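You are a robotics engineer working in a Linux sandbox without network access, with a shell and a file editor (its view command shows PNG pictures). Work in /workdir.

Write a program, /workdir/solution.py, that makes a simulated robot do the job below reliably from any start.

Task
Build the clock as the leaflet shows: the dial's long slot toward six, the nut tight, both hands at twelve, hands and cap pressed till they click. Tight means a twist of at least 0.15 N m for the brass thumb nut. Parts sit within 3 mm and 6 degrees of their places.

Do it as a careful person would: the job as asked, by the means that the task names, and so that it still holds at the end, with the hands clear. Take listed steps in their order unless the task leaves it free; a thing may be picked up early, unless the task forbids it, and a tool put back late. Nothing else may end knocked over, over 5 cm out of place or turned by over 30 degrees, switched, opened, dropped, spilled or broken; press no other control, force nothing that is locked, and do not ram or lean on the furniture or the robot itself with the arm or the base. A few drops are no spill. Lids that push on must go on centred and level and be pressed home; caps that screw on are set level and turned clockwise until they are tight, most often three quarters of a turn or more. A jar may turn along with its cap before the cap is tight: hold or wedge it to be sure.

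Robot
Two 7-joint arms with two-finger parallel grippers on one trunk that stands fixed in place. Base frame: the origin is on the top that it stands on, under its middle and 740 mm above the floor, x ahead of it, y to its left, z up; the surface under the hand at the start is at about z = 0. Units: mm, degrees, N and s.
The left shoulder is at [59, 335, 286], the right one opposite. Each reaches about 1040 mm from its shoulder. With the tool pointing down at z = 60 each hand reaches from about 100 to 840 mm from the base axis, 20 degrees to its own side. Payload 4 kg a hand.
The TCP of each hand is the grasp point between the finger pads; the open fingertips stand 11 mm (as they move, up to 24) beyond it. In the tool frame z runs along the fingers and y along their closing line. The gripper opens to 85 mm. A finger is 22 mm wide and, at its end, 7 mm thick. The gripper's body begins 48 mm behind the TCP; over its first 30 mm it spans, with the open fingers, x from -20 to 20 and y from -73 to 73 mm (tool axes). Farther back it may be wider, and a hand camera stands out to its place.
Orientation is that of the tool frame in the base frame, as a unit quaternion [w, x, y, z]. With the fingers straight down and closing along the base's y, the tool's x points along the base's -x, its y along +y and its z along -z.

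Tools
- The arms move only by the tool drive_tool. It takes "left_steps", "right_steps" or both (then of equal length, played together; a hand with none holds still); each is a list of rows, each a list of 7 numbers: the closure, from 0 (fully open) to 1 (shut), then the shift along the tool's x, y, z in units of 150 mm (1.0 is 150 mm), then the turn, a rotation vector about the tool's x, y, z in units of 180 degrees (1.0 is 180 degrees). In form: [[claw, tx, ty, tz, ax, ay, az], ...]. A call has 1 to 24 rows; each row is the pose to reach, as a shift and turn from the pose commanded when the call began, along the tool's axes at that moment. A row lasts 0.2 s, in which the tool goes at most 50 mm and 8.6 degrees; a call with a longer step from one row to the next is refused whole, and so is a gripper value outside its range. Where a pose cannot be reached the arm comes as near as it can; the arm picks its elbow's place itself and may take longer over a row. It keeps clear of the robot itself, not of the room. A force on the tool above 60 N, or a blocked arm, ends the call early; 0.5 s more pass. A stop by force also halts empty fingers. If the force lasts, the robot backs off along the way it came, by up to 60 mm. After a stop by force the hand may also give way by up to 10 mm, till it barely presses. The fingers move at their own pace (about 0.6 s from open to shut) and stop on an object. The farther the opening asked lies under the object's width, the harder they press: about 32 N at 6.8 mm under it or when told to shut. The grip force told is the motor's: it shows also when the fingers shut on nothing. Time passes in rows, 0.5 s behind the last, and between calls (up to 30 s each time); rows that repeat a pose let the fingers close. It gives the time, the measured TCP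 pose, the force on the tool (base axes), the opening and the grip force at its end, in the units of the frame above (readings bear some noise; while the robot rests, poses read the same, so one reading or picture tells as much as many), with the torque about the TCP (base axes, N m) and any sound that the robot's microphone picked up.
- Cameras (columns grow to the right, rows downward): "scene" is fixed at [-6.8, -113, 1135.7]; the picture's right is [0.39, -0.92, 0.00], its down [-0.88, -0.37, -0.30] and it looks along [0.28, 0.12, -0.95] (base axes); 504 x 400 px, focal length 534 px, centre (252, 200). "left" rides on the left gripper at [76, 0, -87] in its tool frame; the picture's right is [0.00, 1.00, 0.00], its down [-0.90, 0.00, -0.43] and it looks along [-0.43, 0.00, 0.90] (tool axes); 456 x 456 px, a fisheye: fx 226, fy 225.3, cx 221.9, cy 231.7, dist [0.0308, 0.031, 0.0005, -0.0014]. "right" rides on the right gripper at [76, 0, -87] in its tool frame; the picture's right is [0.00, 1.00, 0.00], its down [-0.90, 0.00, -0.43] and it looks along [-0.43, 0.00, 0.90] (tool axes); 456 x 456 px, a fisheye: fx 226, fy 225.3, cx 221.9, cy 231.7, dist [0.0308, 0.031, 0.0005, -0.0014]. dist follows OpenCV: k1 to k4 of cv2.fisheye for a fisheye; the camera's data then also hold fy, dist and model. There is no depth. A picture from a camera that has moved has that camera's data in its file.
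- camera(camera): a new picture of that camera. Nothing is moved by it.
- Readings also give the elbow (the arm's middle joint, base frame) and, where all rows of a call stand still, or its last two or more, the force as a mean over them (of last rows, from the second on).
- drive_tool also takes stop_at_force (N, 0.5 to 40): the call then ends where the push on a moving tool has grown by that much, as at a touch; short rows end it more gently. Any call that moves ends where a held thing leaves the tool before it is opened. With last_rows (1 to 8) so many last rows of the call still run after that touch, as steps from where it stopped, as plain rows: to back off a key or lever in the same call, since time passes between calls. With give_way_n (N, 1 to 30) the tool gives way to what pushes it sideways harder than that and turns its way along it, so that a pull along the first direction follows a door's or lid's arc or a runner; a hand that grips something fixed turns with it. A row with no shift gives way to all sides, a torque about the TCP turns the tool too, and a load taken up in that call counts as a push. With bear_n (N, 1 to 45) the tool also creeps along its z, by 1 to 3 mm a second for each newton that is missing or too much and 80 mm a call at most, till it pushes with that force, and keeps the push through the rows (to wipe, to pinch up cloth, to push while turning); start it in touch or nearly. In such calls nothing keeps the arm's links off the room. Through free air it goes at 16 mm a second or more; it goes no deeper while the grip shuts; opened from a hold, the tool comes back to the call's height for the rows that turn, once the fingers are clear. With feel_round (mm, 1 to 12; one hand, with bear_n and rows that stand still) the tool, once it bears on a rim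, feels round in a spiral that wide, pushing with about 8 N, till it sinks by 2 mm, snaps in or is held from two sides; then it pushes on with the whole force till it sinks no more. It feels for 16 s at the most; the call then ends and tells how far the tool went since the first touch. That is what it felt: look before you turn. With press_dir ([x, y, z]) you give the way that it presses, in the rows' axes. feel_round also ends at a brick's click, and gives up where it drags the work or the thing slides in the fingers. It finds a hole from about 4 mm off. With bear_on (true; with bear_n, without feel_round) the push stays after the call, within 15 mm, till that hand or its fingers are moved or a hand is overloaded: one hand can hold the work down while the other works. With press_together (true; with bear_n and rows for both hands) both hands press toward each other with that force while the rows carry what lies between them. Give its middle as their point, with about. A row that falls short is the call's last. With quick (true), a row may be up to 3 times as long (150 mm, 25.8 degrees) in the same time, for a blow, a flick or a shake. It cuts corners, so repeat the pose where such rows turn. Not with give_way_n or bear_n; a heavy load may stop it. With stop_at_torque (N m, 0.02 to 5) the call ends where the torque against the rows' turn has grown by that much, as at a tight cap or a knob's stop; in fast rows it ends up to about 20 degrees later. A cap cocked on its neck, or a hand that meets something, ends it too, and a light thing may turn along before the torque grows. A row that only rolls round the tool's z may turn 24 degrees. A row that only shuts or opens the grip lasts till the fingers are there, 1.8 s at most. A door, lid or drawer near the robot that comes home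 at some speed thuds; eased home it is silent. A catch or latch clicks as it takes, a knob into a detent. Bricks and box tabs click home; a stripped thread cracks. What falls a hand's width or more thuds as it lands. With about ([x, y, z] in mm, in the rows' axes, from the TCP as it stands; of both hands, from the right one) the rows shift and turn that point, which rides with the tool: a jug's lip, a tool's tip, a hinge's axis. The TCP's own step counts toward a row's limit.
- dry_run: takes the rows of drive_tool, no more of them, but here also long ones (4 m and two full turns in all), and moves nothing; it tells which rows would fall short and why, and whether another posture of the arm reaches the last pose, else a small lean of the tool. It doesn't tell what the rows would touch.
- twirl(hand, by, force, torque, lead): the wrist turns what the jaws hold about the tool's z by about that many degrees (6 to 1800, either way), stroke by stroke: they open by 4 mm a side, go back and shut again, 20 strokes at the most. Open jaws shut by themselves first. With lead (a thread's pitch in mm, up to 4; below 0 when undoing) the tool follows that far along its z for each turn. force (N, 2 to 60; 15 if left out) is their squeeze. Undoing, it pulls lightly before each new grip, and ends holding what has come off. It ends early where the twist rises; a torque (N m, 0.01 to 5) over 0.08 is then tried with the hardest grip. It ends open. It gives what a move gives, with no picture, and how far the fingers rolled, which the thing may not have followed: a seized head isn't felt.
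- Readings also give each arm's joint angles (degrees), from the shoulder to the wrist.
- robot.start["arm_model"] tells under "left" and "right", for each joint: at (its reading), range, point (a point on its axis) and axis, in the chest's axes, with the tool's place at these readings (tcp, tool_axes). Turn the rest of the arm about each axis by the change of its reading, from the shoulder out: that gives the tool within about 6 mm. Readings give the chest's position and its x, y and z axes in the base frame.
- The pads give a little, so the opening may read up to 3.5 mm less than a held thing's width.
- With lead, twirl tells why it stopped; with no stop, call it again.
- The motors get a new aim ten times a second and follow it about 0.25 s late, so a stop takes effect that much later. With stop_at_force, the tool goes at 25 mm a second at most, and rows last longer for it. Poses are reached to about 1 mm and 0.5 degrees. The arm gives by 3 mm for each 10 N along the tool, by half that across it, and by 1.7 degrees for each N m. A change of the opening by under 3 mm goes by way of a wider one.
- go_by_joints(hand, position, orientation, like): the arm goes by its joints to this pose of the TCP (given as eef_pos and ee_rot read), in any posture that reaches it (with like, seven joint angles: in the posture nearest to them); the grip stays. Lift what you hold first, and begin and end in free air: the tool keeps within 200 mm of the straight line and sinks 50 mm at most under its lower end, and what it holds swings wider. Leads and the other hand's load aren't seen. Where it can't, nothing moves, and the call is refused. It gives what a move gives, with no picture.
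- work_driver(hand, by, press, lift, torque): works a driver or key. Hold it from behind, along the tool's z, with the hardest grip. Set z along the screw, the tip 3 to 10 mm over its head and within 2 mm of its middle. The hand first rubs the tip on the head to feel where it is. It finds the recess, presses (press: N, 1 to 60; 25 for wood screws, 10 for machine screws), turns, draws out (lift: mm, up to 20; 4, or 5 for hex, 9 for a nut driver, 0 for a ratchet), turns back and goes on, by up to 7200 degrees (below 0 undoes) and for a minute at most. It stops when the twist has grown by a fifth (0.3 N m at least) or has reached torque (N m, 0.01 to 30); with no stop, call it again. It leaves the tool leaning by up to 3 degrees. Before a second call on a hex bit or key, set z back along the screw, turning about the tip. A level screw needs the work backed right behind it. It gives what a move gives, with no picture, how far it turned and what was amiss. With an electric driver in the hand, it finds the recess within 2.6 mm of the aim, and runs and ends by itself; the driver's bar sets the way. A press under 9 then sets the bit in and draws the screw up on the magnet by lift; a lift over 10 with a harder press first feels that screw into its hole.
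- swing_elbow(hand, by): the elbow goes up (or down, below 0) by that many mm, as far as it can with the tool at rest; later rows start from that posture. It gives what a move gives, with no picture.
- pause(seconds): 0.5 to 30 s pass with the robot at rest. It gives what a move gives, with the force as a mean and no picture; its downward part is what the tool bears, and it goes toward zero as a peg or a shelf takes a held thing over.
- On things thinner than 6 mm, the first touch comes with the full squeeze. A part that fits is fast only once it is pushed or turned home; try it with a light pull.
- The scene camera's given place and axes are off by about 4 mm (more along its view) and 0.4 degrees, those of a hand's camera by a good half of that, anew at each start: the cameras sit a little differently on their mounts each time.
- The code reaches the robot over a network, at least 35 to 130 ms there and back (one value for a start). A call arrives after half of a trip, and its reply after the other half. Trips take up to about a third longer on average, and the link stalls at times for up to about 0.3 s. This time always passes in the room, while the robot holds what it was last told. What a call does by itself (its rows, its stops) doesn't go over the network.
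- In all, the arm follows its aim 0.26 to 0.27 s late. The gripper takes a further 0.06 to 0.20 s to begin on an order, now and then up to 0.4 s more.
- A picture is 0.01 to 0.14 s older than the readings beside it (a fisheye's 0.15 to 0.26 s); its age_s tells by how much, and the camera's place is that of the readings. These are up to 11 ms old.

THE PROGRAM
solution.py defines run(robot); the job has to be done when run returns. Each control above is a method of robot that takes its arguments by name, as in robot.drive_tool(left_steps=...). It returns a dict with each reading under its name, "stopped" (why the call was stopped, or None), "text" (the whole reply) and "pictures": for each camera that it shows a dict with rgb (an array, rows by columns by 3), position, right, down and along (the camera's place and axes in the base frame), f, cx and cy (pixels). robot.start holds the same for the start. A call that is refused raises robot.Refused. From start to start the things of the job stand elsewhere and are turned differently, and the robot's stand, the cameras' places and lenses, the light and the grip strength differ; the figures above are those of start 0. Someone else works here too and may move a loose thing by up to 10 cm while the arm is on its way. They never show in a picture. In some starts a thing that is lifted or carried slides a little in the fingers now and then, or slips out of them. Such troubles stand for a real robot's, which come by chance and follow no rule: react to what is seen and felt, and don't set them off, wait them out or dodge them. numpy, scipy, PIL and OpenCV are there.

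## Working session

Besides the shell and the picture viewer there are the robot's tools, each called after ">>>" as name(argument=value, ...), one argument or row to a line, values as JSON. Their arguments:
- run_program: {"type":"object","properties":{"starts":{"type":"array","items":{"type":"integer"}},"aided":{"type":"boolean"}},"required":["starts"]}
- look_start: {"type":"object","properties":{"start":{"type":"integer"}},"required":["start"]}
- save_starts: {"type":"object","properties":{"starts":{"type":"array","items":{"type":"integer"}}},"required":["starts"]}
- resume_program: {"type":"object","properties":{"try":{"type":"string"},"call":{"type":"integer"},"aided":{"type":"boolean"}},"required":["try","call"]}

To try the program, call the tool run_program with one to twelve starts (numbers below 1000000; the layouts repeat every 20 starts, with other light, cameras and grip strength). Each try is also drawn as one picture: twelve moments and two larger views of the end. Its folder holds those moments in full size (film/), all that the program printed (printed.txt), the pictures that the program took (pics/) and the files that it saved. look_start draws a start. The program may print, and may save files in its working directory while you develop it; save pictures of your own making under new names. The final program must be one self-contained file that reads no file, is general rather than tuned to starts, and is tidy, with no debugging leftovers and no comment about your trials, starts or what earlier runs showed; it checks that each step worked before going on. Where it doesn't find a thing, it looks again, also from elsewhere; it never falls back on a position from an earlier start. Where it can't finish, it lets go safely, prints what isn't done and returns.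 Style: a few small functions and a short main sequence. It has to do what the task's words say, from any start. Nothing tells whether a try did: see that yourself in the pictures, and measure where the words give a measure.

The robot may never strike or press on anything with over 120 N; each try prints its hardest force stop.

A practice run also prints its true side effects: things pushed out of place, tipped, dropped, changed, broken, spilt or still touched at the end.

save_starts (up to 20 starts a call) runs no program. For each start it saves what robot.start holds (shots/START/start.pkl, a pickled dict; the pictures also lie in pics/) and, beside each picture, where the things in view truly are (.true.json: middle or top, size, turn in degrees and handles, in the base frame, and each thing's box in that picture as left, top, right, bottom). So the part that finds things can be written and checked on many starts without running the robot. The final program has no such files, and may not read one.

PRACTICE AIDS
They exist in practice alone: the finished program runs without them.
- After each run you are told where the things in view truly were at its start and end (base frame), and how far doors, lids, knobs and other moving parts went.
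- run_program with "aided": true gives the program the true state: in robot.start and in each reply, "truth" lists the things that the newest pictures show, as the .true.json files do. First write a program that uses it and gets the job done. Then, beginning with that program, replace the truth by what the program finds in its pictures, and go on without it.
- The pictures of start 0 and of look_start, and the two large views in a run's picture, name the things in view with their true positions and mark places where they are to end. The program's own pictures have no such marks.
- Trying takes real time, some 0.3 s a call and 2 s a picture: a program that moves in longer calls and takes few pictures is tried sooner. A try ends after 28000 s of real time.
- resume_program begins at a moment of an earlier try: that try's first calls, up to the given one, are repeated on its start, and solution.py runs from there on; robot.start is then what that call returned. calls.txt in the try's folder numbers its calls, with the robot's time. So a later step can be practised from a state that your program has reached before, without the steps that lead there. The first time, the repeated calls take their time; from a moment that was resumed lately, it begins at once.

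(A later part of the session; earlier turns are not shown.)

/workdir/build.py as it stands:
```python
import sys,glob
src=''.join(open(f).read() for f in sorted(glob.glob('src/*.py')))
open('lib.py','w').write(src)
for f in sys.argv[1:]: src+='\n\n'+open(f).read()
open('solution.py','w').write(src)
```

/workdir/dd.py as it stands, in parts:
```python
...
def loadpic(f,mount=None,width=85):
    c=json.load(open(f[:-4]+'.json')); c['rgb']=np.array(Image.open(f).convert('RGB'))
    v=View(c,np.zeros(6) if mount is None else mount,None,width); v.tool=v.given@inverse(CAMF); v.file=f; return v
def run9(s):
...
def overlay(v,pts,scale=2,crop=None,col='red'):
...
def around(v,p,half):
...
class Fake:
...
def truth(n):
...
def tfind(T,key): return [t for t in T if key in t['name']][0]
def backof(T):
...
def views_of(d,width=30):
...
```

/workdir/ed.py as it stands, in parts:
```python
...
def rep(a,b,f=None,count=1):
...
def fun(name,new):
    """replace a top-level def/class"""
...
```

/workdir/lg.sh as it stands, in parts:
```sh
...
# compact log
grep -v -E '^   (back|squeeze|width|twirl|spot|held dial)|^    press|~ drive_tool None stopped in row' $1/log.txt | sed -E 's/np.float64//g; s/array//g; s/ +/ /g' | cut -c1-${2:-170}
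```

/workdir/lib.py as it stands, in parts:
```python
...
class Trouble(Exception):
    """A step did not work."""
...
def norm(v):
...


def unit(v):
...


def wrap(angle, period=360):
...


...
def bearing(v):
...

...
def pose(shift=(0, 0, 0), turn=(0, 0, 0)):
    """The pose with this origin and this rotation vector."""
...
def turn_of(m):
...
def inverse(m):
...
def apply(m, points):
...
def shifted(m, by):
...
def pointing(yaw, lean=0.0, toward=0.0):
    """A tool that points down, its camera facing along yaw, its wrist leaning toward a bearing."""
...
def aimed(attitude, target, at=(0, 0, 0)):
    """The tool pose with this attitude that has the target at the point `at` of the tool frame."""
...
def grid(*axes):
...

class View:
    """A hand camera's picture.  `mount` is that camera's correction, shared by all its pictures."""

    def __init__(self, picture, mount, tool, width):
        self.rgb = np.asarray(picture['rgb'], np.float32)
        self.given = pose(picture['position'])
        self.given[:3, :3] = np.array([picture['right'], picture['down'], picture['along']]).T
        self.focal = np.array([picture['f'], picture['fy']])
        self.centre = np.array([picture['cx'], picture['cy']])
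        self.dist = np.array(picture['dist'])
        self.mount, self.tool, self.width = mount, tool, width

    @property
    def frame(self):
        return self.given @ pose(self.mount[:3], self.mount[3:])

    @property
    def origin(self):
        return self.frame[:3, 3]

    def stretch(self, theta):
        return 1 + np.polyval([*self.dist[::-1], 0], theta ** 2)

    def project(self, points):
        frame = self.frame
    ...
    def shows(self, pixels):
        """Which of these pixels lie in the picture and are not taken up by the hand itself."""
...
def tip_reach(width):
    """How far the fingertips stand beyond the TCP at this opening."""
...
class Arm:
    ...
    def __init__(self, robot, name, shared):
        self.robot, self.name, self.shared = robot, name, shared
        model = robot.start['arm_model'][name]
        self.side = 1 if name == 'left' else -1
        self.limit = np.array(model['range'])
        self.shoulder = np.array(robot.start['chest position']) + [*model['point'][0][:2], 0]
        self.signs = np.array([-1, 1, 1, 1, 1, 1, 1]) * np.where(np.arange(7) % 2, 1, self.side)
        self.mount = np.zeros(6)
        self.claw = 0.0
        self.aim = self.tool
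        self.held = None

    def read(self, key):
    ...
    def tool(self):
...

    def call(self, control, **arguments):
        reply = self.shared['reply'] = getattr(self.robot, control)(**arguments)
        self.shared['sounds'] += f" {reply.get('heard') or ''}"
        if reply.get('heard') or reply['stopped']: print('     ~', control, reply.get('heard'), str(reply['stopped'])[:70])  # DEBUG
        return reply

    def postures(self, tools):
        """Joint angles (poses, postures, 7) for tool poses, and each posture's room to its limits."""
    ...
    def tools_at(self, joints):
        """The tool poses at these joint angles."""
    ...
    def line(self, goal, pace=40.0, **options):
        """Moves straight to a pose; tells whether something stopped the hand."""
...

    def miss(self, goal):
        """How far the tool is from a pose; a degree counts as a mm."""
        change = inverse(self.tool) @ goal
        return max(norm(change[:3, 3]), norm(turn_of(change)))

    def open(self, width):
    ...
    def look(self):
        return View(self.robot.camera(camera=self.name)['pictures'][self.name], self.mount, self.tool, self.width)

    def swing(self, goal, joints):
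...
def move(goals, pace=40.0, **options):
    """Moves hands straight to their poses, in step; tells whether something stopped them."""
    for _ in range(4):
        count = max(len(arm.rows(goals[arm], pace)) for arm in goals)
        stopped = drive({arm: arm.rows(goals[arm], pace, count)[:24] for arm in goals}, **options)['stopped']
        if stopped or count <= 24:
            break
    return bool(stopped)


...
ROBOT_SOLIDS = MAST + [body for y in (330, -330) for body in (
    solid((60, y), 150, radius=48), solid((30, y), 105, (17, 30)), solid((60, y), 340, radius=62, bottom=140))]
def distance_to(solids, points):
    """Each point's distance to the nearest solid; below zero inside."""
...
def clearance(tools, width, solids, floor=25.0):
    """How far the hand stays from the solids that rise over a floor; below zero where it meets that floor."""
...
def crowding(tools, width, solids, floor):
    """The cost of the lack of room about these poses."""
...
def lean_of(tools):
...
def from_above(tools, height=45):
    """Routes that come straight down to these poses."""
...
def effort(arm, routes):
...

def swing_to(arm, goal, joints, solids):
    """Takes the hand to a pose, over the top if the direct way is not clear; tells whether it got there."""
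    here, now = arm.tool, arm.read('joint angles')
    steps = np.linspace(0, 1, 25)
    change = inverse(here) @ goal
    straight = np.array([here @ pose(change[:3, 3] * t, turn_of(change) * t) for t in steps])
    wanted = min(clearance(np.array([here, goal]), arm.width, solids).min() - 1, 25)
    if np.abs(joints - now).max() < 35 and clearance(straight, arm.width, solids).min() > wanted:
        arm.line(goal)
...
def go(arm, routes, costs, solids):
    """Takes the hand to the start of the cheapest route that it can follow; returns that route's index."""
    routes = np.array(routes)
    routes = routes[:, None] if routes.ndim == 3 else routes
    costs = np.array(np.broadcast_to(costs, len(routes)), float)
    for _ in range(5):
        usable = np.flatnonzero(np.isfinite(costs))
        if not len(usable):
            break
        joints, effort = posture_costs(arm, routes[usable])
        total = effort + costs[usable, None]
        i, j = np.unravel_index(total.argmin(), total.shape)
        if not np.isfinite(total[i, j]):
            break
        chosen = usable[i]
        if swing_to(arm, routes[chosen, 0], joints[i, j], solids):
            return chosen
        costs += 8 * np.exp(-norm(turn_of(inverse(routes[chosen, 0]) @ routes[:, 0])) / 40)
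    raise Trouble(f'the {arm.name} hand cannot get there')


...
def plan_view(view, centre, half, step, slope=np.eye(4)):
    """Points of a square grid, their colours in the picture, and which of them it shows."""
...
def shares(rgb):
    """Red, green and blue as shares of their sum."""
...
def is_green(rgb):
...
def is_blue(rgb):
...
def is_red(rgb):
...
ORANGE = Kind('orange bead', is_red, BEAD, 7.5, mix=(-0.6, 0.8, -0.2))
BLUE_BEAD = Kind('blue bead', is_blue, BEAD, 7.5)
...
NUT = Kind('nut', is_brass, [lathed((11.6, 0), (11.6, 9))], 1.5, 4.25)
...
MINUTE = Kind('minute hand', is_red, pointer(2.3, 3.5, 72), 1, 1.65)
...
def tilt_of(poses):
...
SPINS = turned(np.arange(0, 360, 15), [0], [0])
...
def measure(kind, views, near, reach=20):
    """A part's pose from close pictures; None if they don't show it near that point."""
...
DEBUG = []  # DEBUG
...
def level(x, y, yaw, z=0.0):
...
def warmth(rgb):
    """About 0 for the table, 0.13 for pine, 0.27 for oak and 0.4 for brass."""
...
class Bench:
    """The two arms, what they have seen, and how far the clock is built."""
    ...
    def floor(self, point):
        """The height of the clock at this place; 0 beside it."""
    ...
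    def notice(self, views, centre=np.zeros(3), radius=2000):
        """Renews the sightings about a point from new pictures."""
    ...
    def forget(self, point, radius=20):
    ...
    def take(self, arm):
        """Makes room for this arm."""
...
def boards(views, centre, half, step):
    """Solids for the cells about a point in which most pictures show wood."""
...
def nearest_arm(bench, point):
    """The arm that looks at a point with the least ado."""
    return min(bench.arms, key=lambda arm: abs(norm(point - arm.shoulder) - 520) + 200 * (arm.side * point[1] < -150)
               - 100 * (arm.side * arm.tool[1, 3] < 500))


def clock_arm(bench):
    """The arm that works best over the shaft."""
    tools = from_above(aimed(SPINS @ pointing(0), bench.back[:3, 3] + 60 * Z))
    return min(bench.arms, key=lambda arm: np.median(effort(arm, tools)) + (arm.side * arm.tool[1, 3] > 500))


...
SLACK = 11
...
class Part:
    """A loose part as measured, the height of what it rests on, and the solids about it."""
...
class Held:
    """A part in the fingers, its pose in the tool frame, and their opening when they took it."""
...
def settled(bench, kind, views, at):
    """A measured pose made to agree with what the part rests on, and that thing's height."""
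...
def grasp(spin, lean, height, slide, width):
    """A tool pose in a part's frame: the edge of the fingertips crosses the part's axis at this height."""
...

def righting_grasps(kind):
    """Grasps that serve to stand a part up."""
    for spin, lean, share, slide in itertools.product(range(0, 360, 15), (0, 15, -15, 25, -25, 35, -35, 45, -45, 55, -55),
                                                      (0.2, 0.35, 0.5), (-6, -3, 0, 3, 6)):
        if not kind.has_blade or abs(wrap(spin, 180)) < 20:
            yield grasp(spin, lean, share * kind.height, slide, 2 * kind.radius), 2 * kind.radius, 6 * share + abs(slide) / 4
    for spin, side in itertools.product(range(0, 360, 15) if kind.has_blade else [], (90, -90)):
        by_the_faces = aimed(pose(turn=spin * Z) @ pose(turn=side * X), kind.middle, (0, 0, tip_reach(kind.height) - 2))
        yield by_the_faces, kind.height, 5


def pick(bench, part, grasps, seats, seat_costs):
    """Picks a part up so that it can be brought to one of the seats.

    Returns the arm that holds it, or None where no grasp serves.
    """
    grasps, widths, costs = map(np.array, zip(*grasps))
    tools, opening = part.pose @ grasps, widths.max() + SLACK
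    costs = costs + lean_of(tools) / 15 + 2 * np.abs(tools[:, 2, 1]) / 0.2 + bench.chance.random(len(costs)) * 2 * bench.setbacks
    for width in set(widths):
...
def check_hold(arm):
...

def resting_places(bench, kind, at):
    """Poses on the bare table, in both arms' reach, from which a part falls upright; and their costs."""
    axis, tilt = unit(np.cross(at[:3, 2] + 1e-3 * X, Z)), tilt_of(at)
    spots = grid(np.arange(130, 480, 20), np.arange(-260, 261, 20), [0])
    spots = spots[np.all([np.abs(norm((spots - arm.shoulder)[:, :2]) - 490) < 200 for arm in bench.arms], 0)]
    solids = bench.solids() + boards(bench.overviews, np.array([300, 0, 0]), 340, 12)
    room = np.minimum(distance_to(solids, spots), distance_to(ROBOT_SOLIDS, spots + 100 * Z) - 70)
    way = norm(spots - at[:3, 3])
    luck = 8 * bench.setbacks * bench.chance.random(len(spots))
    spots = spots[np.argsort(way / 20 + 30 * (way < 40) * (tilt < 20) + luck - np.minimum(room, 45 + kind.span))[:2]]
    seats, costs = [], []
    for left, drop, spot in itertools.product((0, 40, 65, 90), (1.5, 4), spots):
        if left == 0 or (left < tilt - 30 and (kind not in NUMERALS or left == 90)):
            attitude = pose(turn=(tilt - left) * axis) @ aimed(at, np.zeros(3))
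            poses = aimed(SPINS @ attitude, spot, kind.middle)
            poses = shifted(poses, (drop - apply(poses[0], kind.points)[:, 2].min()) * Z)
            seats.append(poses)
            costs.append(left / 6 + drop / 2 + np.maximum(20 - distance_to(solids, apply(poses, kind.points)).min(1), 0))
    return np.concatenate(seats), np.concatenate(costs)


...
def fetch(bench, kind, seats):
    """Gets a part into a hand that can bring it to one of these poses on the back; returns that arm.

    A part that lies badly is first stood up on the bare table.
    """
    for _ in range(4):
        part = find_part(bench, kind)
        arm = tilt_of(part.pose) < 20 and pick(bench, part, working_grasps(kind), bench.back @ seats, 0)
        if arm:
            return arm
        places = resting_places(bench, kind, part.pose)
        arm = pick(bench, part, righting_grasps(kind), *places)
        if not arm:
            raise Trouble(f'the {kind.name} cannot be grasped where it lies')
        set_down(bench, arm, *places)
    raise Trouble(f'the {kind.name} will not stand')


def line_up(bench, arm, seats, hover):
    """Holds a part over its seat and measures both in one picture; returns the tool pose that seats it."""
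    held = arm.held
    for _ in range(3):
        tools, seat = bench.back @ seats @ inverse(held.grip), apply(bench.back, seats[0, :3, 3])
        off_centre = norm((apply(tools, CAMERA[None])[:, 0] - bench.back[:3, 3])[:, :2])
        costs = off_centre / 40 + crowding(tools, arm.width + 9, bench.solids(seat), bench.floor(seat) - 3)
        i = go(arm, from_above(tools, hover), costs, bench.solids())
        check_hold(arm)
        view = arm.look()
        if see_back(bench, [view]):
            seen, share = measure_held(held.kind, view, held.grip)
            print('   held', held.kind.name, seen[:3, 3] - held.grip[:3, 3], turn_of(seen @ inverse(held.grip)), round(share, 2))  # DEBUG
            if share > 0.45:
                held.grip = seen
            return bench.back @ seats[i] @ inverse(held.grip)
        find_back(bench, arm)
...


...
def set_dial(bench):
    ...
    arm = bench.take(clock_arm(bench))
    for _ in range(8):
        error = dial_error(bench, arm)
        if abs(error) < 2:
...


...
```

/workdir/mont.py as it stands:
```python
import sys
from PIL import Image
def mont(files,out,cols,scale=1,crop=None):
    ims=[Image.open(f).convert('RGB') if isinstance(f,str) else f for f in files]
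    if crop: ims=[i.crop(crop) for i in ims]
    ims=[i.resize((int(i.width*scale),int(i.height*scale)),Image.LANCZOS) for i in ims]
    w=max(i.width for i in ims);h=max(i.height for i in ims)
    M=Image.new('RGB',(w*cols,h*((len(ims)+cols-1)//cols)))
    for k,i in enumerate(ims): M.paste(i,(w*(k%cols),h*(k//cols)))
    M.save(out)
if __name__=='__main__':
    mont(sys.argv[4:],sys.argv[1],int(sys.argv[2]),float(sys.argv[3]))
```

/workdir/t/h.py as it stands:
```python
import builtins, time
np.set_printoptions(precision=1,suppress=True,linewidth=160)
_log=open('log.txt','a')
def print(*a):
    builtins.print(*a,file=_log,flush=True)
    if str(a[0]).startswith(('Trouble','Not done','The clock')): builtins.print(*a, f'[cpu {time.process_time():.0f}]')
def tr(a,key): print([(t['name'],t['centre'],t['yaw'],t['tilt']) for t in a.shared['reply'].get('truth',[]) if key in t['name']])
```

```bash
cd /workdir && grep -v -E '^   (back|squeeze|twirl|spot|held dial)|^    press' runs/033_start21/log.txt | sed -E 's/np.float64//g; s/array//g; s/ +/ /g' | cut -c1-150 | awk '/done the blue bead at 9/{f=1} /done the green bead at 5/{f=0} f' | grep -v socket; cat runs/033_start21/printed.txt; for s in 20 21 22 24 26 28 35 37; do grep -h 'held ' runs/033_start$s/log.txt | grep -v dial | sed -E 's/ +/ /g' | awk '{print}' | python3 -c "
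import sys,re
L=[[float(x) for x in re.findall(r'-?\d+\.?\d*',l)] for l in sys.stdin]
print($s,' '.join(f'{l[0]:.1f},{l[1]:.1f}({l[-1]:.2f})' for l in L))"; done
```

```text
== done the blue bead at 9 633.4
 saw green bead left [259. 348. 10.] (([259.1, 348.4, 0.8]), (0.0)) [(0.0, 0.81, 0.68), (7.0, 0.66, 0.67), (177.0, 0.79, 0.66), (60.0, 0.47, 0.66)]
REFUSED 1 it found no way there; nothing moved [ -9. 12. 48. 104. -10. 68. 40.] [ 74. 65. -0. 6. -0. 109. 76.]
REFUSED 3 it found no way there; nothing moved [ -9. 12. 48. 104. -10. 68. 40.] [ 74. 65. -0. 6. -0. 109. 76.]
REFUSED 1 it found no way there; nothing moved [45. 47. 13. 39. -1. 95. 63.] [ 74. 65. -0. 6. -0. 109. -14.]
REFUSED 3 it found no way there; nothing moved [45. 47. 13. 39. -1. 95. 63.] [ 74. 65. -0. 6. -0. 109. -14.]
 pick right lean 0.0 yaw 150.0 cost 0.0
 width 0.0 17.6
Trouble: the green bead is not in the fingers.
 saw green bead right [397. 24. 10.] (([397.7, 23.4, 0.5]), (0.0)) [(0.0, 0.74, 0.72), (178.0, 0.74, 0.7), (20.0, 0.63, 0.7), (46.0, 0.59, 0.68)]
 pick right lean 0.0 yaw 120.0 cost 0.2
 width 17.3 17.6
 held green bead [ 0.4 1.3 -0. ] [0. 0. 0.] 0.9
 lower [0. 0.] -0.4 (([0.1, 0.3]), ([ 0.6, 0.2, -0.3]))
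== done the green bead at 1 766.4
 saw green bead right [189. 118. 10.] (([188. , 117.5, -0.6]), (0.0)) [(0.0, 0.84, 0.75), (179.0, 0.89, 0.74), (83.0, 0.54, 0.72), (54.0, 0.61, 0.72)]
 pick right lean 0.0 yaw 120.0 cost 0.0
 width 17.6 17.6
 held green bead [ 1.7 1.2 -0. ] [0. 0. 0.] 0.94
 lower [0. 0.] -0.7 (([-0.6, 0.3]), ([ 0.7, 0.2, -0.3]))
== done the green bead at 2 796.4
 saw green bead right [227. 144. 10.] (([226.8, 144. , -0. ]), (0.0)) [(0.0, 0.82, 0.73), (177.0, 0.85, 0.72), (5.0, 0.8, 0.7), (56.0, 0.6, 0.68)]
 pick right lean 12.0 yaw -150.0 cost 3.8
 ~ drive_tool None stopped in row 11 (right hand): the force on the tool changed by as mu
Trouble: the fingers met something beside the green bead.
 saw green bead left [347. 311. 10.] (([346.8, 311.5, 0.8]), (0.0)) [(0.0, 0.8, 0.73), (178.0, 0.84, 0.71), (7.0, 0.73, 0.7), (84.0, 0.5, 0.69)]
 pick left lean 0.0 yaw 45.0 cost 0.1
 width 17.4 17.6
 held green bead [-1.1 -0.4 -0. ] [ 0. 0. -0.] 0.8
 lower [0. 0.] 0.1 (([-0.5, 0.2]), ([ 0.7, -0.5, 0.3]))
== done the green bead at 4 915.2
 saw green bead left [445. 298. 10.] (([444.1, 298. , 1. ]), (0.0)) [(0.0, 0.72, 0.71), (8.0, 0.66, 0.71), (177.0, 0.79, 0.69), (63.0, 0.46, 0.68)]
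 pick left lean 0.0 yaw 150.0 cost 1.0
 width 18.1 17.6
 held green bead [-0.5 0.7 0. ] [-0. 0. -0.] 0.52
 lower [0. 0.] 0.9 (([ 0.3, -0.3]), ([ 0.5, 0.2, -0.1]))
Trouble: the green bead is not in the fingers. [cpu 34]
Trouble: the fingers met something beside the green bead. [cpu 45]
The clock is built. [cpu 105]
20 0.2,-1.3(0.83) -0.2,0.1(1.00) -0.5,0.5(0.94) 0.2,0.6(0.84) 0.4,-0.0(0.97) 1.5,0.6(0.84) -1.0,-0.5(0.82) -0.7,-0.3(0.73) -0.6,0.8(0.61) 0.9,0.1(1.00) 1.8,-1.3(0.62) 0.2,-0.3(0.91) -0.3,-1.7(0.91) 1.3,0.6(0.93) 0.6,-0.7(0.91) 0.1,0.0(1.00)
21 -1.2,0.8(0.78) 1.7,0.7(0.97) -0.1,0.3(0.94) -1.7,0.8(0.91) 0.6,1.1(0.97) 0.4,1.3(0.90) 1.7,1.2(0.94) -1.1,-0.4(0.80) -0.5,0.7(0.52) -0.4,0.3(0.76) 0.5,1.1(0.72) 0.6,1.2(0.61) -0.2,-0.1(0.61) 0.4,0.8(0.79) 1.1,0.8(0.90) -0.7,-1.8(0.50)
22 -2.0,-0.1(0.85) 0.7,-0.6(0.69) -0.3,-0.2(1.00) -0.0,-0.0(1.00) -0.5,-0.0(1.00) -0.3,-0.0(1.00) -0.8,0.1(1.00) 1.5,0.4(0.91) 1.9,-0.2(0.94) 0.4,-0.7(0.56) 0.6,-1.1(0.97) -1.9,-0.1(0.91) -1.7,-0.4(0.80) 0.3,-1.6(0.86) -1.1,0.1(0.98) 0.5,0.5(1.00)
24 -1.2,-0.4(0.72) -0.5,0.1(0.97) 1.2,1.4(0.97) 1.1,0.2(0.84) -0.6,-0.5(0.94) -1.0,0.3(0.52) 1.0,1.3(0.85) 0.4,0.9(0.84) 1.0,1.0(0.94) 1.9,0.4(0.90) -0.2,-0.5(1.00) -1.8,-1.1(0.57) -1.0,0.7(0.70) 1.2,0.8(0.93) -0.6,0.3(0.97) -0.4,0.6(0.86)
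26 0.1,0.3(0.88) -1.9,0.3(0.97) 1.3,1.0(0.73) 0.1,-0.6(0.93) -0.4,1.2(0.94) -1.1,0.8(0.71) 0.2,1.0(0.72) -0.1,-0.5(0.65) 1.2,-0.4(0.50) 2.1,-0.7(0.63) 1.7,-0.4(0.71) -0.0,0.8(0.55) -0.5,1.0(0.58) 0.9,-0.8(0.95) -0.2,0.6(0.92) 1.0,-3.2(0.46) 0.2,0.7(1.00)
28 0.4,0.4(0.90) 0.2,0.1(0.87) 0.3,-0.5(0.83) 1.6,-1.0(0.97)
35 0.3,0.8(0.64)
37 -1.0,1.0(0.78) 1.1,0.6(1.00) -0.6,0.2(1.00) -1.5,-0.5(0.97) -0.2,1.0(0.91) 1.3,0.4(1.00) 0.2,-0.4(1.00) 0.0,0.7(0.63) 0.2,1.0(0.53) -0.6,0.1(0.94) -0.7,-0.1(0.86) 0.4,0.5(1.00) 0.4,1.1(0.72) -2.4,-0.7(0.91)
```

```bash
cd /workdir && python3 -c "
from dd import *
V=views_of('runs/033_start21')
p=np.array([227,144,10.])
W=[v for v in V if norm(v.origin-p)<190 and v.shows(v.project(p))]
print([(v.n,v.file[-9:-4]) for v in W])
ims=[overlay(v,[],3,around(v,p,50)) for v in W[:8]]
mont(ims,'v/a.png',4)"; grep -n "saw green" runs/033_start21/log.txt | cut -c1-110
```

```text
[(245, 'right'), (272, '_left'), (399, 'right'), (401, 'right'), (421, 'right'), (423, 'right'), (474, '_left'), (571, '_left'), (575, '_left')]
92:   saw green bead left [259. 348.  10.] (array([259.1, 348.4,   0.8]), np.float64(0.0)) [(0.0, 0.81, 0.68),
106:   saw green bead right [397.  24.  10.] (array([397.7,  23.4,   0.5]), np.float64(0.0)) [(0.0, 0.74, 0.72
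115:   saw green bead right [189. 118.  10.] (array([188. , 117.5,  -0.6]), np.float64(0.0)) [(0.0, 0.84, 0.75
124:   saw green bead right [227. 144.  10.] (array([226.8, 144. ,  -0. ]), np.float64(0.0)) [(0.0, 0.82, 0.73
134:   saw green bead left [347. 311.  10.] (array([346.8, 311.5,   0.8]), np.float64(0.0)) [(0.0, 0.8, 0.73),
143:   saw green bead left [445. 298.  10.] (array([444.1, 298. ,   1. ]), np.float64(0.0)) [(0.0, 0.72, 0.71)
152:   saw green bead left [385. 329.  10.] (array([385.8, 329.8,   1.1]), np.float64(0.0)) [(0.0, 0.83, 0.66)
161:   saw green bead left [500.  48.  10.] (array([501.3,  48.8,   0.7]), np.float64(0.0)) [(0.0, 0.74, 0.65)
170:   saw green bead left [227. 144.  10.] (array([227. , 144.1,   0.5]), np.float64(0.0)) [(0.0, 0.62, 0.67)
179:   saw green bead left [487. 227.  10.] (array([485.7, 227.5,   1.5]), np.float64(0.0)) [(0.0, 0.66, 0.65)
```

View /workdir/v/a.png

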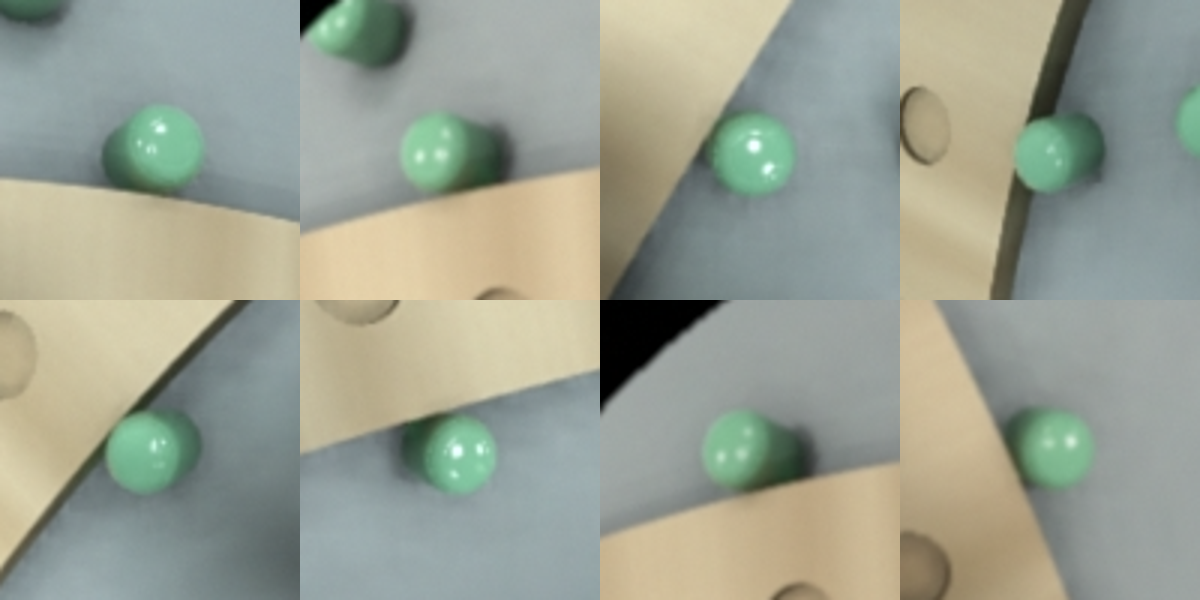

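```bash
cd /workdir && python3 -c "
from dd import *
for s in (20,21,22,24,26,28,35,37):
  V=views_of(f'runs/033_start{s}')
  for arm in ('left','right'):
    T=[];B=[]
    for v in V:
        if arm not in v.file or v.origin[2]>200 or v.tool[1,3]<60: continue
        _,rgb,sh=plan_view(v,v.tool[:3,3]*[1,1,0]+12*Z,70,3)
        w=warmth(rgb)[sh&~is_red(rgb)&~is_green(rgb)&~is_blue(rgb)].astype(np.float32)
        if len(w)<500: continue
        _,l,c=cv2.kmeans(w[:,None],2,None,(3,20,1e-4),2,cv2.KMEANS_PP_CENTERS); c=np.sort(c[:,0])
        if c[1]-c[0]>0.08 and 0.15<l.mean()<0.85: T.append(c[0]);B.append(c[1])
    if T: print(s,arm,len(T),np.percentile(T,[0,50,100]),np.percentile(B,[0,50,100]))
"
```

```text
20 left 10 [0.03 0.03 0.04] [0.14 0.14 0.15]
20 right 2 [0.03 0.03 0.03] [0.14 0.16 0.19]
21 left 9 [-0.01 -0.01 -0.  ] [0.1  0.11 0.11]
21 right 4 [-0.04 -0.03 -0.03] [0.08 0.09 0.09]
22 left 5 [0.03 0.03 0.03] [0.14 0.15 0.15]
22 right 7 [0.03 0.03 0.04] [0.15 0.15 0.16]
24 left 8 [0.02 0.03 0.04] [0.14 0.15 0.16]
24 right 5 [0.03 0.03 0.03] [0.15 0.15 0.19]
26 left 10 [0.03 0.04 0.05] [0.14 0.15 0.17]
26 right 7 [0.02 0.03 0.03] [0.14 0.14 0.15]
28 left 28 [0.03 0.03 0.04] [0.13 0.14 0.15]
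35 left 1 [0.04 0.04 0.04] [0.14 0.14 0.14]
37 left 9 [0.02 0.02 0.03] [0.13 0.13 0.14]
37 right 3 [0.04 0.04 0.05] [0.15 0.16 0.16]
```

```bash
cd /workdir && cat > t/wb.py <<'EOF'
import sys; sys.path.insert(0,'.')
from dd import *
def table(v):
    _,rgb,sh=plan_view(v,np.array([200,0,0.]),700,6)
    pts=_; ok=sh&(pts[...,0]<420)&(pts[...,0]>-40)&(norm((pts-v.origin)[...,:2])<400)
    return rgb[ok]
for d in sorted(glob.glob('data/0*')):
    try: V=views_of(d) if '009' not in d else None
    except Exception as e: continue
    if V is None: V=run9(int(d.split('start')[1])); O=[v for v in V if v.tag=='over']
    else: O=V[2:10]
    out=d[5:].ljust(12)
    for arm in ('left','right'):
        P=np.vstack([table(v) for v in O if arm in v.file]); s=shares(P); w=s[0]-s[2]
        lo=P[(w<np.percentile(w,40))&(w>np.percentile(w,10))]; m=np.median(lo,0)
        v=[v for v in O if arm in v.file][0]; f=v.rgb[390:440,130:320].reshape(-1,3); f=f[f.mean(1)>8].mean(0)
        out+=f' {arm} {m.round()} {m/m.mean()} fing {f/f.mean()}'
    print(out)
EOF
python3 t/wb.py
```

```text
009_start0   left [185. 180. 161.] [1.05 1.02 0.92] fing [1.14 1.02 0.84] right [185. 181. 165.] [1.04 1.02 0.93] fing [1.12 1.01 0.87]
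009_start15  left [210. 216. 209.] [0.99 1.02 0.99] fing [1.05 1.01 0.94] right [173. 177. 167.] [1.01 1.03 0.97] fing [1.09 1.02 0.9 ]
009_start17  left [176. 177. 159.] [1.03 1.04 0.93] fing [1.1  1.03 0.86] right [199. 201. 179.] [1.03 1.04 0.93] fing [1.09 1.04 0.88]
009_start18  left [167. 172. 172.] [0.98 1.01 1.01] fing [1.05 1.   0.95] right [159. 166. 160.] [0.98 1.03 0.99] fing [1.01 1.02 0.96]
009_start6   left [160. 167. 157.] [0.99 1.04 0.97] fing [1.05 1.03 0.91] right [124. 127. 118.] [1.01 1.03 0.96] fing [1.07 1.04 0.89]
009_start8   left [153. 156. 151.] [0.99 1.02 0.99] fing [1.05 1.01 0.93] right [177. 181. 168.] [1.01 1.03 0.96] fing [1.06 1.04 0.91]
029_start17  left [172. 173. 156.] [1.03 1.04 0.93] fing [1.1  1.03 0.87] right [198. 200. 179.] [1.03 1.04 0.93] fing [1.1  1.04 0.86]
029_start2   left [159. 164. 161.] [0.99 1.02 1.  ] fing [1.04 1.01 0.95] right [187. 189. 184.] [1.   1.01 0.99] fing [1.06 1.   0.93]
029_start6   left [157. 164. 154.] [0.99 1.04 0.97] fing [1.04 1.03 0.93] right [136. 139. 128.] [1.01 1.03 0.96] fing [1.09 1.03 0.88]
033_start20  left [157. 158. 145.] [1.02 1.03 0.95] fing [1.08 1.02 0.9 ] right [137. 138. 130.] [1.02 1.02 0.96] fing [1.08 1.01 0.91]
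033_start21  left [137. 144. 142.] [0.97 1.02 1.01] fing [1.01 1.01 0.97] right [147. 163. 165.] [0.93 1.03 1.04] fing [0.96 1.03 1.01]
033_start22  left [168. 167. 155.] [1.03 1.02 0.95] fing [1.09 1.01 0.9 ] right [175. 175. 160.] [1.03 1.03 0.94] fing [1.1  1.02 0.87]
033_start24  left [162. 159. 151.] [1.03 1.01 0.96] fing [1.09 1.   0.9 ] right [159. 158. 145.] [1.03 1.03 0.94] fing [1.1  1.03 0.87]
033_start26  left [149. 148. 134.] [1.04 1.03 0.93] fing [1.12 1.03 0.86] right [155. 158. 145.] [1.02 1.03 0.95] fing [1.11 1.03 0.86]
033_start28  left [170. 167. 155.] [1.04 1.02 0.95] fing [1.1 1.  0.9] right [167. 167. 159.] [1.02 1.02 0.96] fing [1.1  1.01 0.89]
033_start35  left [195. 193. 177.] [1.04 1.03 0.94] fing [1.09 1.02 0.89] right [206. 202. 185.] [1.04 1.02 0.94] fing [1.1  1.01 0.89]
033_start37  left [172. 175. 163.] [1.01 1.03 0.96] fing [1.07 1.02 0.91] right [202. 197. 179.] [1.05 1.02 0.93] fing [1.11 1.01 0.88]
```

```bash
cd /workdir && python3 -c "
from dd import *
for d in sorted(glob.glob('data/0*')):
    out=d[5:].ljust(12)
    for arm in ('left','right'):
        f=sorted(glob.glob(d+f'/pics/00*_{arm}.png'))[0]
        a=np.array(Image.open(f).convert('RGB'),float)
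        for sl in (np.s_[390:440,130:320],np.s_[405:445,160:290]):
            p=a[sl].reshape(-1,3); m=p.mean(0); out+=f' {m/m.mean()} {m.mean():.0f}'
    print(out)
mont([Image.open(f'data/033_start21/pics/000_{a}.png') for a in ('left','right')],'v/a.png',2)
"
```

```text
009_start0   [1.14 1.02 0.85] 31 [1.14 1.02 0.85] 28 [1.13 1.01 0.86] 31 [1.12 1.01 0.87] 30
009_start15  [1.03 1.01 0.96] 38 [1.03 1.01 0.96] 35 [1.06 1.02 0.92] 28 [1.06 1.02 0.92] 27
009_start17  [1.1  1.03 0.87] 31 [1.1  1.03 0.87] 30 [1.1  1.04 0.86] 31 [1.1  1.04 0.86] 29
009_start18  [1.02 1.   0.98] 27 [1.02 1.   0.98] 25 [1.02 1.02 0.95] 28 [1.02 1.02 0.96] 27
009_start6   [1.05 1.03 0.92] 30 [1.05 1.03 0.92] 28 [1.11 1.03 0.86] 18 [1.11 1.03 0.86] 17
009_start8   [1.05 1.01 0.93] 27 [1.05 1.01 0.93] 25 [1.08 1.03 0.89] 30 [1.08 1.03 0.89] 28
029_start17  [1.1  1.03 0.87] 31 [1.1  1.03 0.87] 30 [1.1  1.04 0.86] 31 [1.1  1.04 0.86] 29
029_start2   [1.04 1.01 0.95] 29 [1.04 1.01 0.95] 27 [1.06 1.   0.94] 31 [1.06 1.   0.94] 30
029_start6   [1.05 1.03 0.92] 30 [1.05 1.03 0.92] 28 [1.11 1.03 0.86] 18 [1.11 1.03 0.86] 17
033_start20  [1.08 1.02 0.9 ] 29 [1.08 1.02 0.9 ] 27 [1.09 1.01 0.9 ] 23 [1.09 1.01 0.9 ] 21
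033_start21  [1.02 1.01 0.97] 24 [1.02 1.01 0.97] 22 [0.96 1.03 1.01] 27 [0.96 1.03 1.01] 25
033_start22  [1.1  1.01 0.89] 33 [1.1  1.01 0.88] 30 [1.11 1.02 0.87] 30 [1.11 1.02 0.87] 28
033_start24  [1.09 1.   0.91] 26 [1.09 1.   0.91] 24 [1.09 1.02 0.88] 22 [1.09 1.02 0.88] 21
033_start26  [1.12 1.02 0.86] 25 [1.12 1.02 0.86] 23 [1.1  1.03 0.87] 22 [1.1  1.03 0.87] 20
033_start28  [1.12 1.   0.88] 27 [1.12 1.   0.88] 25 [1.09 1.01 0.9 ] 28 [1.09 1.01 0.9 ] 27
033_start35  [1.11 1.02 0.88] 32 [1.11 1.02 0.88] 30 [1.1  1.01 0.88] 32 [1.11 1.01 0.88] 30
033_start37  [1.06 1.02 0.92] 34 [1.06 1.02 0.92] 31 [1.12 1.01 0.87] 32 [1.12 1.01 0.87] 30
```

View /workdir/v/a.png

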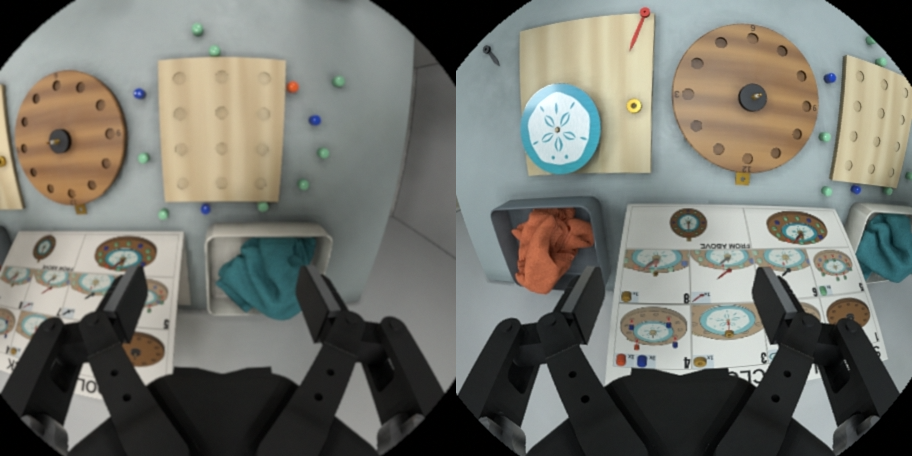

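```bash
cd /workdir && cp -r src src_old_1800 && cat > /tmp/e1.py <<'EOF'
from ed import *
rep('''class View:
    """A hand camera's picture.  `mount` is that camera's correction, shared by all its pictures."""

    def __init__(self, picture, mount, tool, width):
        self.rgb = np.asarray(picture['rgb'], np.float32)
''','''def colour_gains(picture):
    """Factors that undo a hand camera's colour cast, found from the gripper's dark body in its picture."""
    body = np.mean(picture['rgb'][-66:-16, 130:320], (0, 1))
    return np.array([1.08, 1.02, 0.9]) * body.mean() / body


class View:
    """A hand camera's picture.  `mount` is that camera's correction, shared by all its pictures."""

    def __init__(self, picture, gains, mount, tool, width):
        rgb = np.asarray(picture['rgb'], np.float32)
        unclipped = 1 - (rgb.min(-1, keepdims=True) / 255) ** 8
        self.rgb = np.minimum(rgb * gains ** unclipped, 255).astype(np.float32)
''')
rep('''        self.mount = np.zeros(6)
''','''        self.gains, self.mount = colour_gains(robot.start['pictures'][name]), np.zeros(6)
''')
rep('''        return View(self.robot.camera(camera=self.name)['pictures'][self.name], self.mount, self.tool, self.width)''',
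'''        picture = self.robot.camera(camera=self.name)['pictures'][self.name]
        return View(picture, self.gains, self.mount, self.tool, self.width)''')
fun('swing_to','''
def leeway(arm, way, solids):
    """By how much a way keeps farther off the solids than it should; near its ends it may come as close as they do."""
    room = clearance(way, arm.width, solids)
    wanted = np.minimum(*(room[end] + norm((way - way[end])[:, :3, 3]) / 5 for end in (0, -1)))
    return (room - np.minimum(wanted, 25)).min()


def detours(arm, goal, joints):
    """Ways to a goal by the joints, plain ones first: their stations, and the joint angles at these."""
    here, now = arm.tool, arm.read('joint angles')
    for legs, (lift, height), straight in itertools.product((1, 2, 3, 5), HEIGHTS, (True, False)):
        shares = np.r_[0, np.linspace(0, 1, legs + 1), 1][:, None]
        blend = now + shares * (joints - now)
        stations = np.array([here, here, *arm.tools_at(blend)[2:-2], goal, goal])
        if straight:
            stations[:, :3, 3] = here[:3, 3] + shares * (goal - here)[:3, 3]
        stations[:, 2, 3] = np.maximum(stations[:, 2, 3], [0, lift, *[height] * (legs - 1), lift, 0])
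        options, room = arm.postures(stations)
        nearest = range(len(stations)), (np.abs(options - blend[:, None]).sum(-1) + 200 * (room < 0)).argmin(1)
        if room[nearest][2:].min() > -3:
            yield stations, options[nearest]


def swept(arm, angles):
    """The poses that the tool passes between these joint angles; None where it would stray or sag."""
    shares = np.linspace(0, 1, 15)[:, None]
    legs = np.array([arm.tools_at(a + shares * (b - a)) for a, b in itertools.pairwise(angles)])
    points = legs[..., :3, 3]
    off = points - points[:, :1] - shares * (points[:, -1:] - points[:, :1])
    sag = points[:, [0, -1], 2].min(1) - points[..., 2].min(1)
    return np.concatenate(legs) if norm(off).max() < 150 and sag.max() < 25 else None


def swing_to(arm, goal, joints, solids):
    """Takes the hand to a pose, straight or by a detour that is clear; tells whether it got there."""
    change = inverse(arm.tool) @ goal
    straight = np.array([arm.tool @ pose(change[:3, 3] * t, turn_of(change) * t) for t in np.linspace(0, 1, 25)])
    if np.abs(joints - arm.read('joint angles')).max() < 35 and leeway(arm, straight, solids) > -2:
        arm.line(goal)
        return arm.miss(goal) < 5
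    for stations, angles in detours(arm, goal, joints):
        way = swept(arm, angles)
        if way is not None and leeway(arm, way, solids) > -2:
            break
    else:
        print("NO WAY", arm.name, arm.tool[:3, 3], goal[:3, 3], arm.read('joint angles').round(), joints.round())  # DEBUG
        return False
    if len(stations) > 4: print("   legs", len(stations) - 3, stations[:, :3, 3].round().tolist())  # DEBUG
    try:
        arm.approach(stations[1])
        for station, angles in zip(stations[2:-1], angles[2:-1]):
            arm.swing(station, angles)
    except arm.robot.Refused as why:
        print("REFUSED", arm.name, why, arm.read('joint angles').round(), angles.round())  # DEBUG
        return False
    if arm.miss(stations[-2]) < 5:
        arm.approach(goal)
    return arm.miss(goal) < 5
''')
rep('''    def miss(self, goal):''','''    def approach(self, goal):
        if self.miss(goal) > 2:
            self.line(goal)

    def miss(self, goal):''')
rep('''def leeway(''','''HEIGHTS = ((115, 115), (115, 170), (170, 230), (115, 300), (260, 300), (0, 150))


def leeway(''')
rep("    for _ in range(5):\n        usable","    for _ in range(8):\n        usable")

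fun('righting_grasps','''
def righting_grasps(kind):
    """Grasps that serve to stand a part up."""
    for spin, lean, share, slide in itertools.product(range(0, 360, 15), (0, 15, -15, 25, -25, 35, -35, 45, -45, 55, -55),
                                                      (0.2, 0.35, 0.5), (-6, -3, 0, 3, 6)):
        if not kind.has_blade or abs(wrap(spin, 180)) < 20:
            yield grasp(spin, lean, share * kind.height, slide, 2 * kind.radius), 2 * kind.radius, 6 * share + abs(slide) / 4
    if kind.has_blade:
        yield from side_grasps(kind)


def side_grasps(kind):
    """Grasps of a part that lies on its side: by its two faces, and across its axis."""
    for spin, slide in itertools.product(range(0, 360, 15), (-6, 0, 6)):
        options = [(pose(turn=spin * Z) @ pose(turn=side * X), kind.height) for side in (90, -90)]
        options += [(pointing(spin, lean, spin), 2 * kind.radius) for lean in (70, -70, 90, -90, 110, -110)] * (not kind.has_blade)
        for attitude, width in options:
            yield aimed(attitude, kind.middle, (slide, 0, tip_reach(width) - 3.5)), width, abs(slide) / 4
''')
fun('pick','''
def choose_grasps(bench, arm, part, grasps, seats, seat_costs):
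    """For one arm, the cost of each grasp with which to bring a part to one of the seats."""
    grasps, widths, costs = grasps
    tools, totals = part.pose @ grasps, np.full(len(costs), np.inf)
    usable = np.flatnonzero(np.isfinite(costs) & (arm.side * tools[:, 1, 3] > -360))
    if len(usable):
        reach = costs[usable] + effort(arm, from_above(tools[usable]))
        for i in usable[np.argsort(reach)][:min(np.isfinite(reach).sum(), 120)]:
            drops, seat = seats @ grasps[i], seats[0, :3, 3]
            drop_costs = seat_costs + crowding(drops, widths[i] + SLACK, bench.solids(seat), bench.floor(seat) - 1)
            best = np.argsort(drop_costs)[:48]
            totals[i] = costs[i] + (drop_costs[best] + effort(arm, from_above(drops[best]))).min()
    return totals


def pick(bench, part, grasps, seats, seat_costs):
    """Picks a part up so that it can be brought to one of the seats.

    Returns the arm that holds it, or None where no grasp serves.
    """
    grasps, widths, costs = map(np.array, zip(*grasps))
    tools = part.pose @ grasps
    costs = costs + lean_of(tools) / 15 + 10 * np.abs(tools[:, 2, 1]) + bench.chance.random(len(costs)) * 2 * bench.setbacks
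    for width in set(widths):
        costs[widths == width] += crowding(tools[widths == width], width + SLACK, part.solids, part.floor)
    totals = {arm: choose_grasps(bench, arm, part, (grasps, widths, costs), seats, seat_costs) for arm in bench.arms}
    least = {arm: (totals[arm] + effort(arm, from_above(tools))).min() + arm.is_parked for arm in totals}
    arm = min(least, key=least.get)
    if not np.isfinite(least[arm]):
        return None
    i = go(bench.take(arm), from_above(tools), totals[arm], part.solids)
    print('   pick', arm.name, 'lean', lean_of(tools[i]).round(), 'yaw', bearing(-tools[i, :3, 0]).round(), 'cost', totals[arm][i].round(1))  # DEBUG
    take_hold(arm, part, tools[i], widths[i])
    arm.line(shifted(arm.aim, max(seats[0, 2, 3] + 32 - part.floor, 45) * Z), 10)
    check_hold(arm)
    return arm


def take_hold(arm, part, tool, width):
    """Comes straight down to a pose and shuts the fingers on a part that is this wide."""
    arm.open(width + SLACK)
    arm.line(shifted(tool, 22 * Z), 15, stop_at_force=5)
    if arm.line(tool, 2, stop_at_force=4) and arm.miss(tool) > 2:
        raise Trouble(f'the fingers met something beside the {part.kind.name}')
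    arm.open(0)
    print('   width', arm.width, width)  # DEBUG
    if abs(arm.width - width) > 3.5:
        raise Trouble(f'the {part.kind.name} is not in the fingers')
    grip = inverse(arm.tool) @ part.pose
    grip[1, 3] -= apply(grip, part.kind.middle)[1]
    arm.held = Held(part.kind, grip, arm.width)
''')
rep('''    def call(self, control''','''    @property
    def is_parked(self):
        return self.side * self.tool[1, 3] > 500

    def call(self, control''')
rep("- 100 * (arm.side * arm.tool[1, 3] < 500))","+ 100 * arm.is_parked)")
rep("+ (arm.side * arm.tool[1, 3] > 500))","+ arm.is_parked)")
fun('resting_places','''
def free_spots(bench, kind, point):
    """The two best places on the bare table, in both arms' reach, for a part from here; and the solids about."""
    spots = grid(np.arange(130, 480, 20), np.arange(-260, 261, 20), [0])
    spots = spots[np.all([np.abs(norm((spots - arm.shoulder)[:, :2]) - 490) < 200 for arm in bench.arms], 0)]
    solids = bench.solids() + boards(bench.overviews, np.array([300, 0, 0]), 340, 12)
    room = np.minimum(distance_to(solids, spots), distance_to(ROBOT_SOLIDS, spots + 100 * Z) - 70)
    way = norm(spots - point)
    luck = 8 * bench.setbacks * bench.chance.random(len(spots))
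    return spots[np.argsort(way / 20 + 15 * (way < 40) + luck - np.minimum(room, 45 + kind.span))[:2]], solids


def resting_places(bench, kind, at):
    """Poses at which to let go of a part so that it falls upright or at least gets nearer to that; and their costs."""
    axis, tilt = unit(np.cross(at[:3, 2] + 1e-3 * X, Z)), tilt_of(at)
    topples = np.degrees(np.arctan(2 * kind.radius / kind.height))
    tilts = {share * (topples - 12): 12 * share for share in (0, 0.4, 0.8) if share * topples <= tilt}
    tilts |= {90: 20} if tilt > 120 else {tilt: 30} if tilt > 20 else {}
    spots, solids = free_spots(bench, kind, at[:3, 3])
    seats, costs = [], []
    for left, drop, spot in itertools.product(tilts, (1.5, 4, 7), spots):
        poses = aimed(SPINS @ pose(turn=(tilt - left) * axis) @ aimed(at, np.zeros(3)), spot, kind.middle)
        seats.append(shifted(poses, (drop - apply(poses[0], kind.points)[:, 2].min()) * Z))
        costs.append(tilts[left] + drop + np.maximum(20 - distance_to(solids, apply(seats[-1], kind.points)).min(1), 0))
    return np.concatenate(seats), np.concatenate(costs)
''')
rep('''        arm = pick(bench, part, righting_grasps(kind), *places)
''','''        arm = pick(bench, part, righting_grasps(kind), *places) or pick(bench, part, side_grasps(kind), *places)
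''')
rep("    for _ in range(4):\n        part = find_part","    for _ in range(5):\n        part = find_part")
rep("crowding(tools, arm.width + 9, bench.solids(seat), bench.floor(seat) - 3)","crowding(shifted(tools, 4 * Z), arm.width + 9, bench.solids(seat), bench.floor(seat))")
rep('''            if share > 0.45:
                held.grip = seen''','''            if share > 0.48 and abs(apply(seen, held.kind.middle)[1]) < 2.3:
                held.grip = seen''')
EOF
python3 - <<'EOF'
import sys; sys.path.insert(0,'/workdir')
exec(open('/tmp/e1.py').read())
EOF
python3 - <<'EOF'
s=open('/workdir/dd.py').read()
s=s.replace("    v=View(c,np.zeros(6)","    g=colour_gains({'rgb':np.array(Image.open(sorted(glob.glob(f.rsplit('/',1)[0]+'/00*_'+f.split('_')[-1]))[0]).convert('RGB'))})\n    v=View(c,g,np.zeros(6)")
open('/workdir/dd.py','w').write(s)
EOF
python3 build.py t/h.py
cat > t/g1.py <<'EOF'
import sys,time; sys.path.insert(0,'.')
from dd import *
import lib
class Done(Exception): pass
def bench_of(s):
    d=f'data/033_start{s}'; V=views_of(d); F=Fake(s%20); B=Bench(F); T=truth(s%20)
    c,yaw=backof(T); B.back=level(*c[:2],yaw); B.dial=level(*tfind(T,'dial')['centre'][:2],0,36); B.stand=B.dial[:3,3].copy(); B.dial_is_on=True
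    B.overviews=V[2:10]; B.notice(B.overviews); return B,V
def part_of(B,V,kind,p,k=0):
    p=np.array(p,float); W=[v for v in V if norm(v.origin-p)<200 and v.shows(v.project(p))][k:k+2]
    at=measure(kind,W,p); at,floor=settled(B,kind,W,at); m=apply(at,kind.middle); B.forget(m)
    wood=[c for c in boards(W,m,48,4) if norm(c[:2]-m[:2])>kind.radius+2]
    return Part(kind,at,floor,B.solids(m)+wood)
def trial(B,part):
    kind=part.kind; print(kind.name,apply(part.pose,kind.middle),tilt_of(part.pose).round(),part.floor)
    B.take=lambda a:a
    places=resting_places(B,kind,part.pose)
    def hold(arm,part,tool,width):
        grip=inverse(tool)@part.pose; tools=places[0]@inverse(grip)
        c=places[1]+lean_of(tools)/15+crowding(tools,width+9,B.solids(),-0.7)+effort(arm,from_above(tools)); i=c.argmin()
        print('    width',width,'seat',places[0][i,:3,3],'tilt',tilt_of(places[0][i]).round(),'lean',lean_of(tools[i]).round(),c[i].round(1)); raise Done
    lib.take_hold=hold; lib.swing_to=lambda *a:True
    t=time.time()
    try: print('   none',pick(B,part,righting_grasps(kind),*places) or pick(B,part,side_grasps(kind),*places))
    except Done: pass
    print('    t',round(time.time()-t,1))
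if __name__=='__main__':
  for s,kind,p,k in ((28,BLUE_BEAD,(405,249,10),-2-2),(28,NUT,(307,-353,16),0),(35,ORANGE,(513,-42,10),0),(37,MINUTE,(216,-342,10),-4),(28,ORANGE,(239,284,10),0),(22,BLUE_BEAD,(187,78,10),2),(26,NUT,(369,-289,10),0)):
    B,V=bench_of(s); trial(B,part_of(B,V,kind,p,k))
EOF
python3 t/g1.py
```

```text
blue bead [406.57 249.9    9.01] 92.0 0.0
   pick right lean 18.0 yaw -11.0 cost 33.2
    width 17.6 seat [340.72   1.76  10.92] tilt 92.0 lean 18.0 32.7
    t 1.5
nut [ 307.48 -353.02   16.5 ] 0.0 12.0
   pick right lean 15.0 yaw -15.0 cost 4.5
    width 23.2 seat [350.    0.    1.5] tilt 0.0 lean 15.0 2.5
    t 3.0
orange bead [513.69 -41.1    9.07] 93.0 0.0
   pick left lean 17.0 yaw -18.0 cost 34.1
    width 17.6 seat [367.06 251.04  11.11] tilt 93.0 lean 17.0 32.6
    t 1.7
minute hand [ 192.37 -358.64    8.  ] 90.0 0.0
   pick left lean 18.0 yaw 27.0 cost 19.4
    width 6.4 seat [208.32 -61.51  12.64] tilt 45.0 lean 48.0 19.8
    t 1.0
orange bead [239.58 285.02   9.02] 93.0 0.0
   pick left lean 48.0 yaw -105.0 cost 9.2
    width 17.6 seat [370.    -0.01   1.51] tilt 0.0 lean 45.0 4.8
    t 3.6
blue bead [186.07  77.23   9.05] 88.0 0.0
   pick left lean 33.0 yaw 83.0 cost 6.8
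    width 17.6 seat [190.01  39.99   4.01] tilt 0.0 lean 55.0 8.6
    t 3.7
nut [ 368.9  -286.68   11.42] 45.0 0.0
   pick left lean 14.0 yaw 79.0 cost 11.2
    width 23.2 seat [370.    -0.     1.51] tilt 0.0 lean 35.0 3.8
    t 4.4
```

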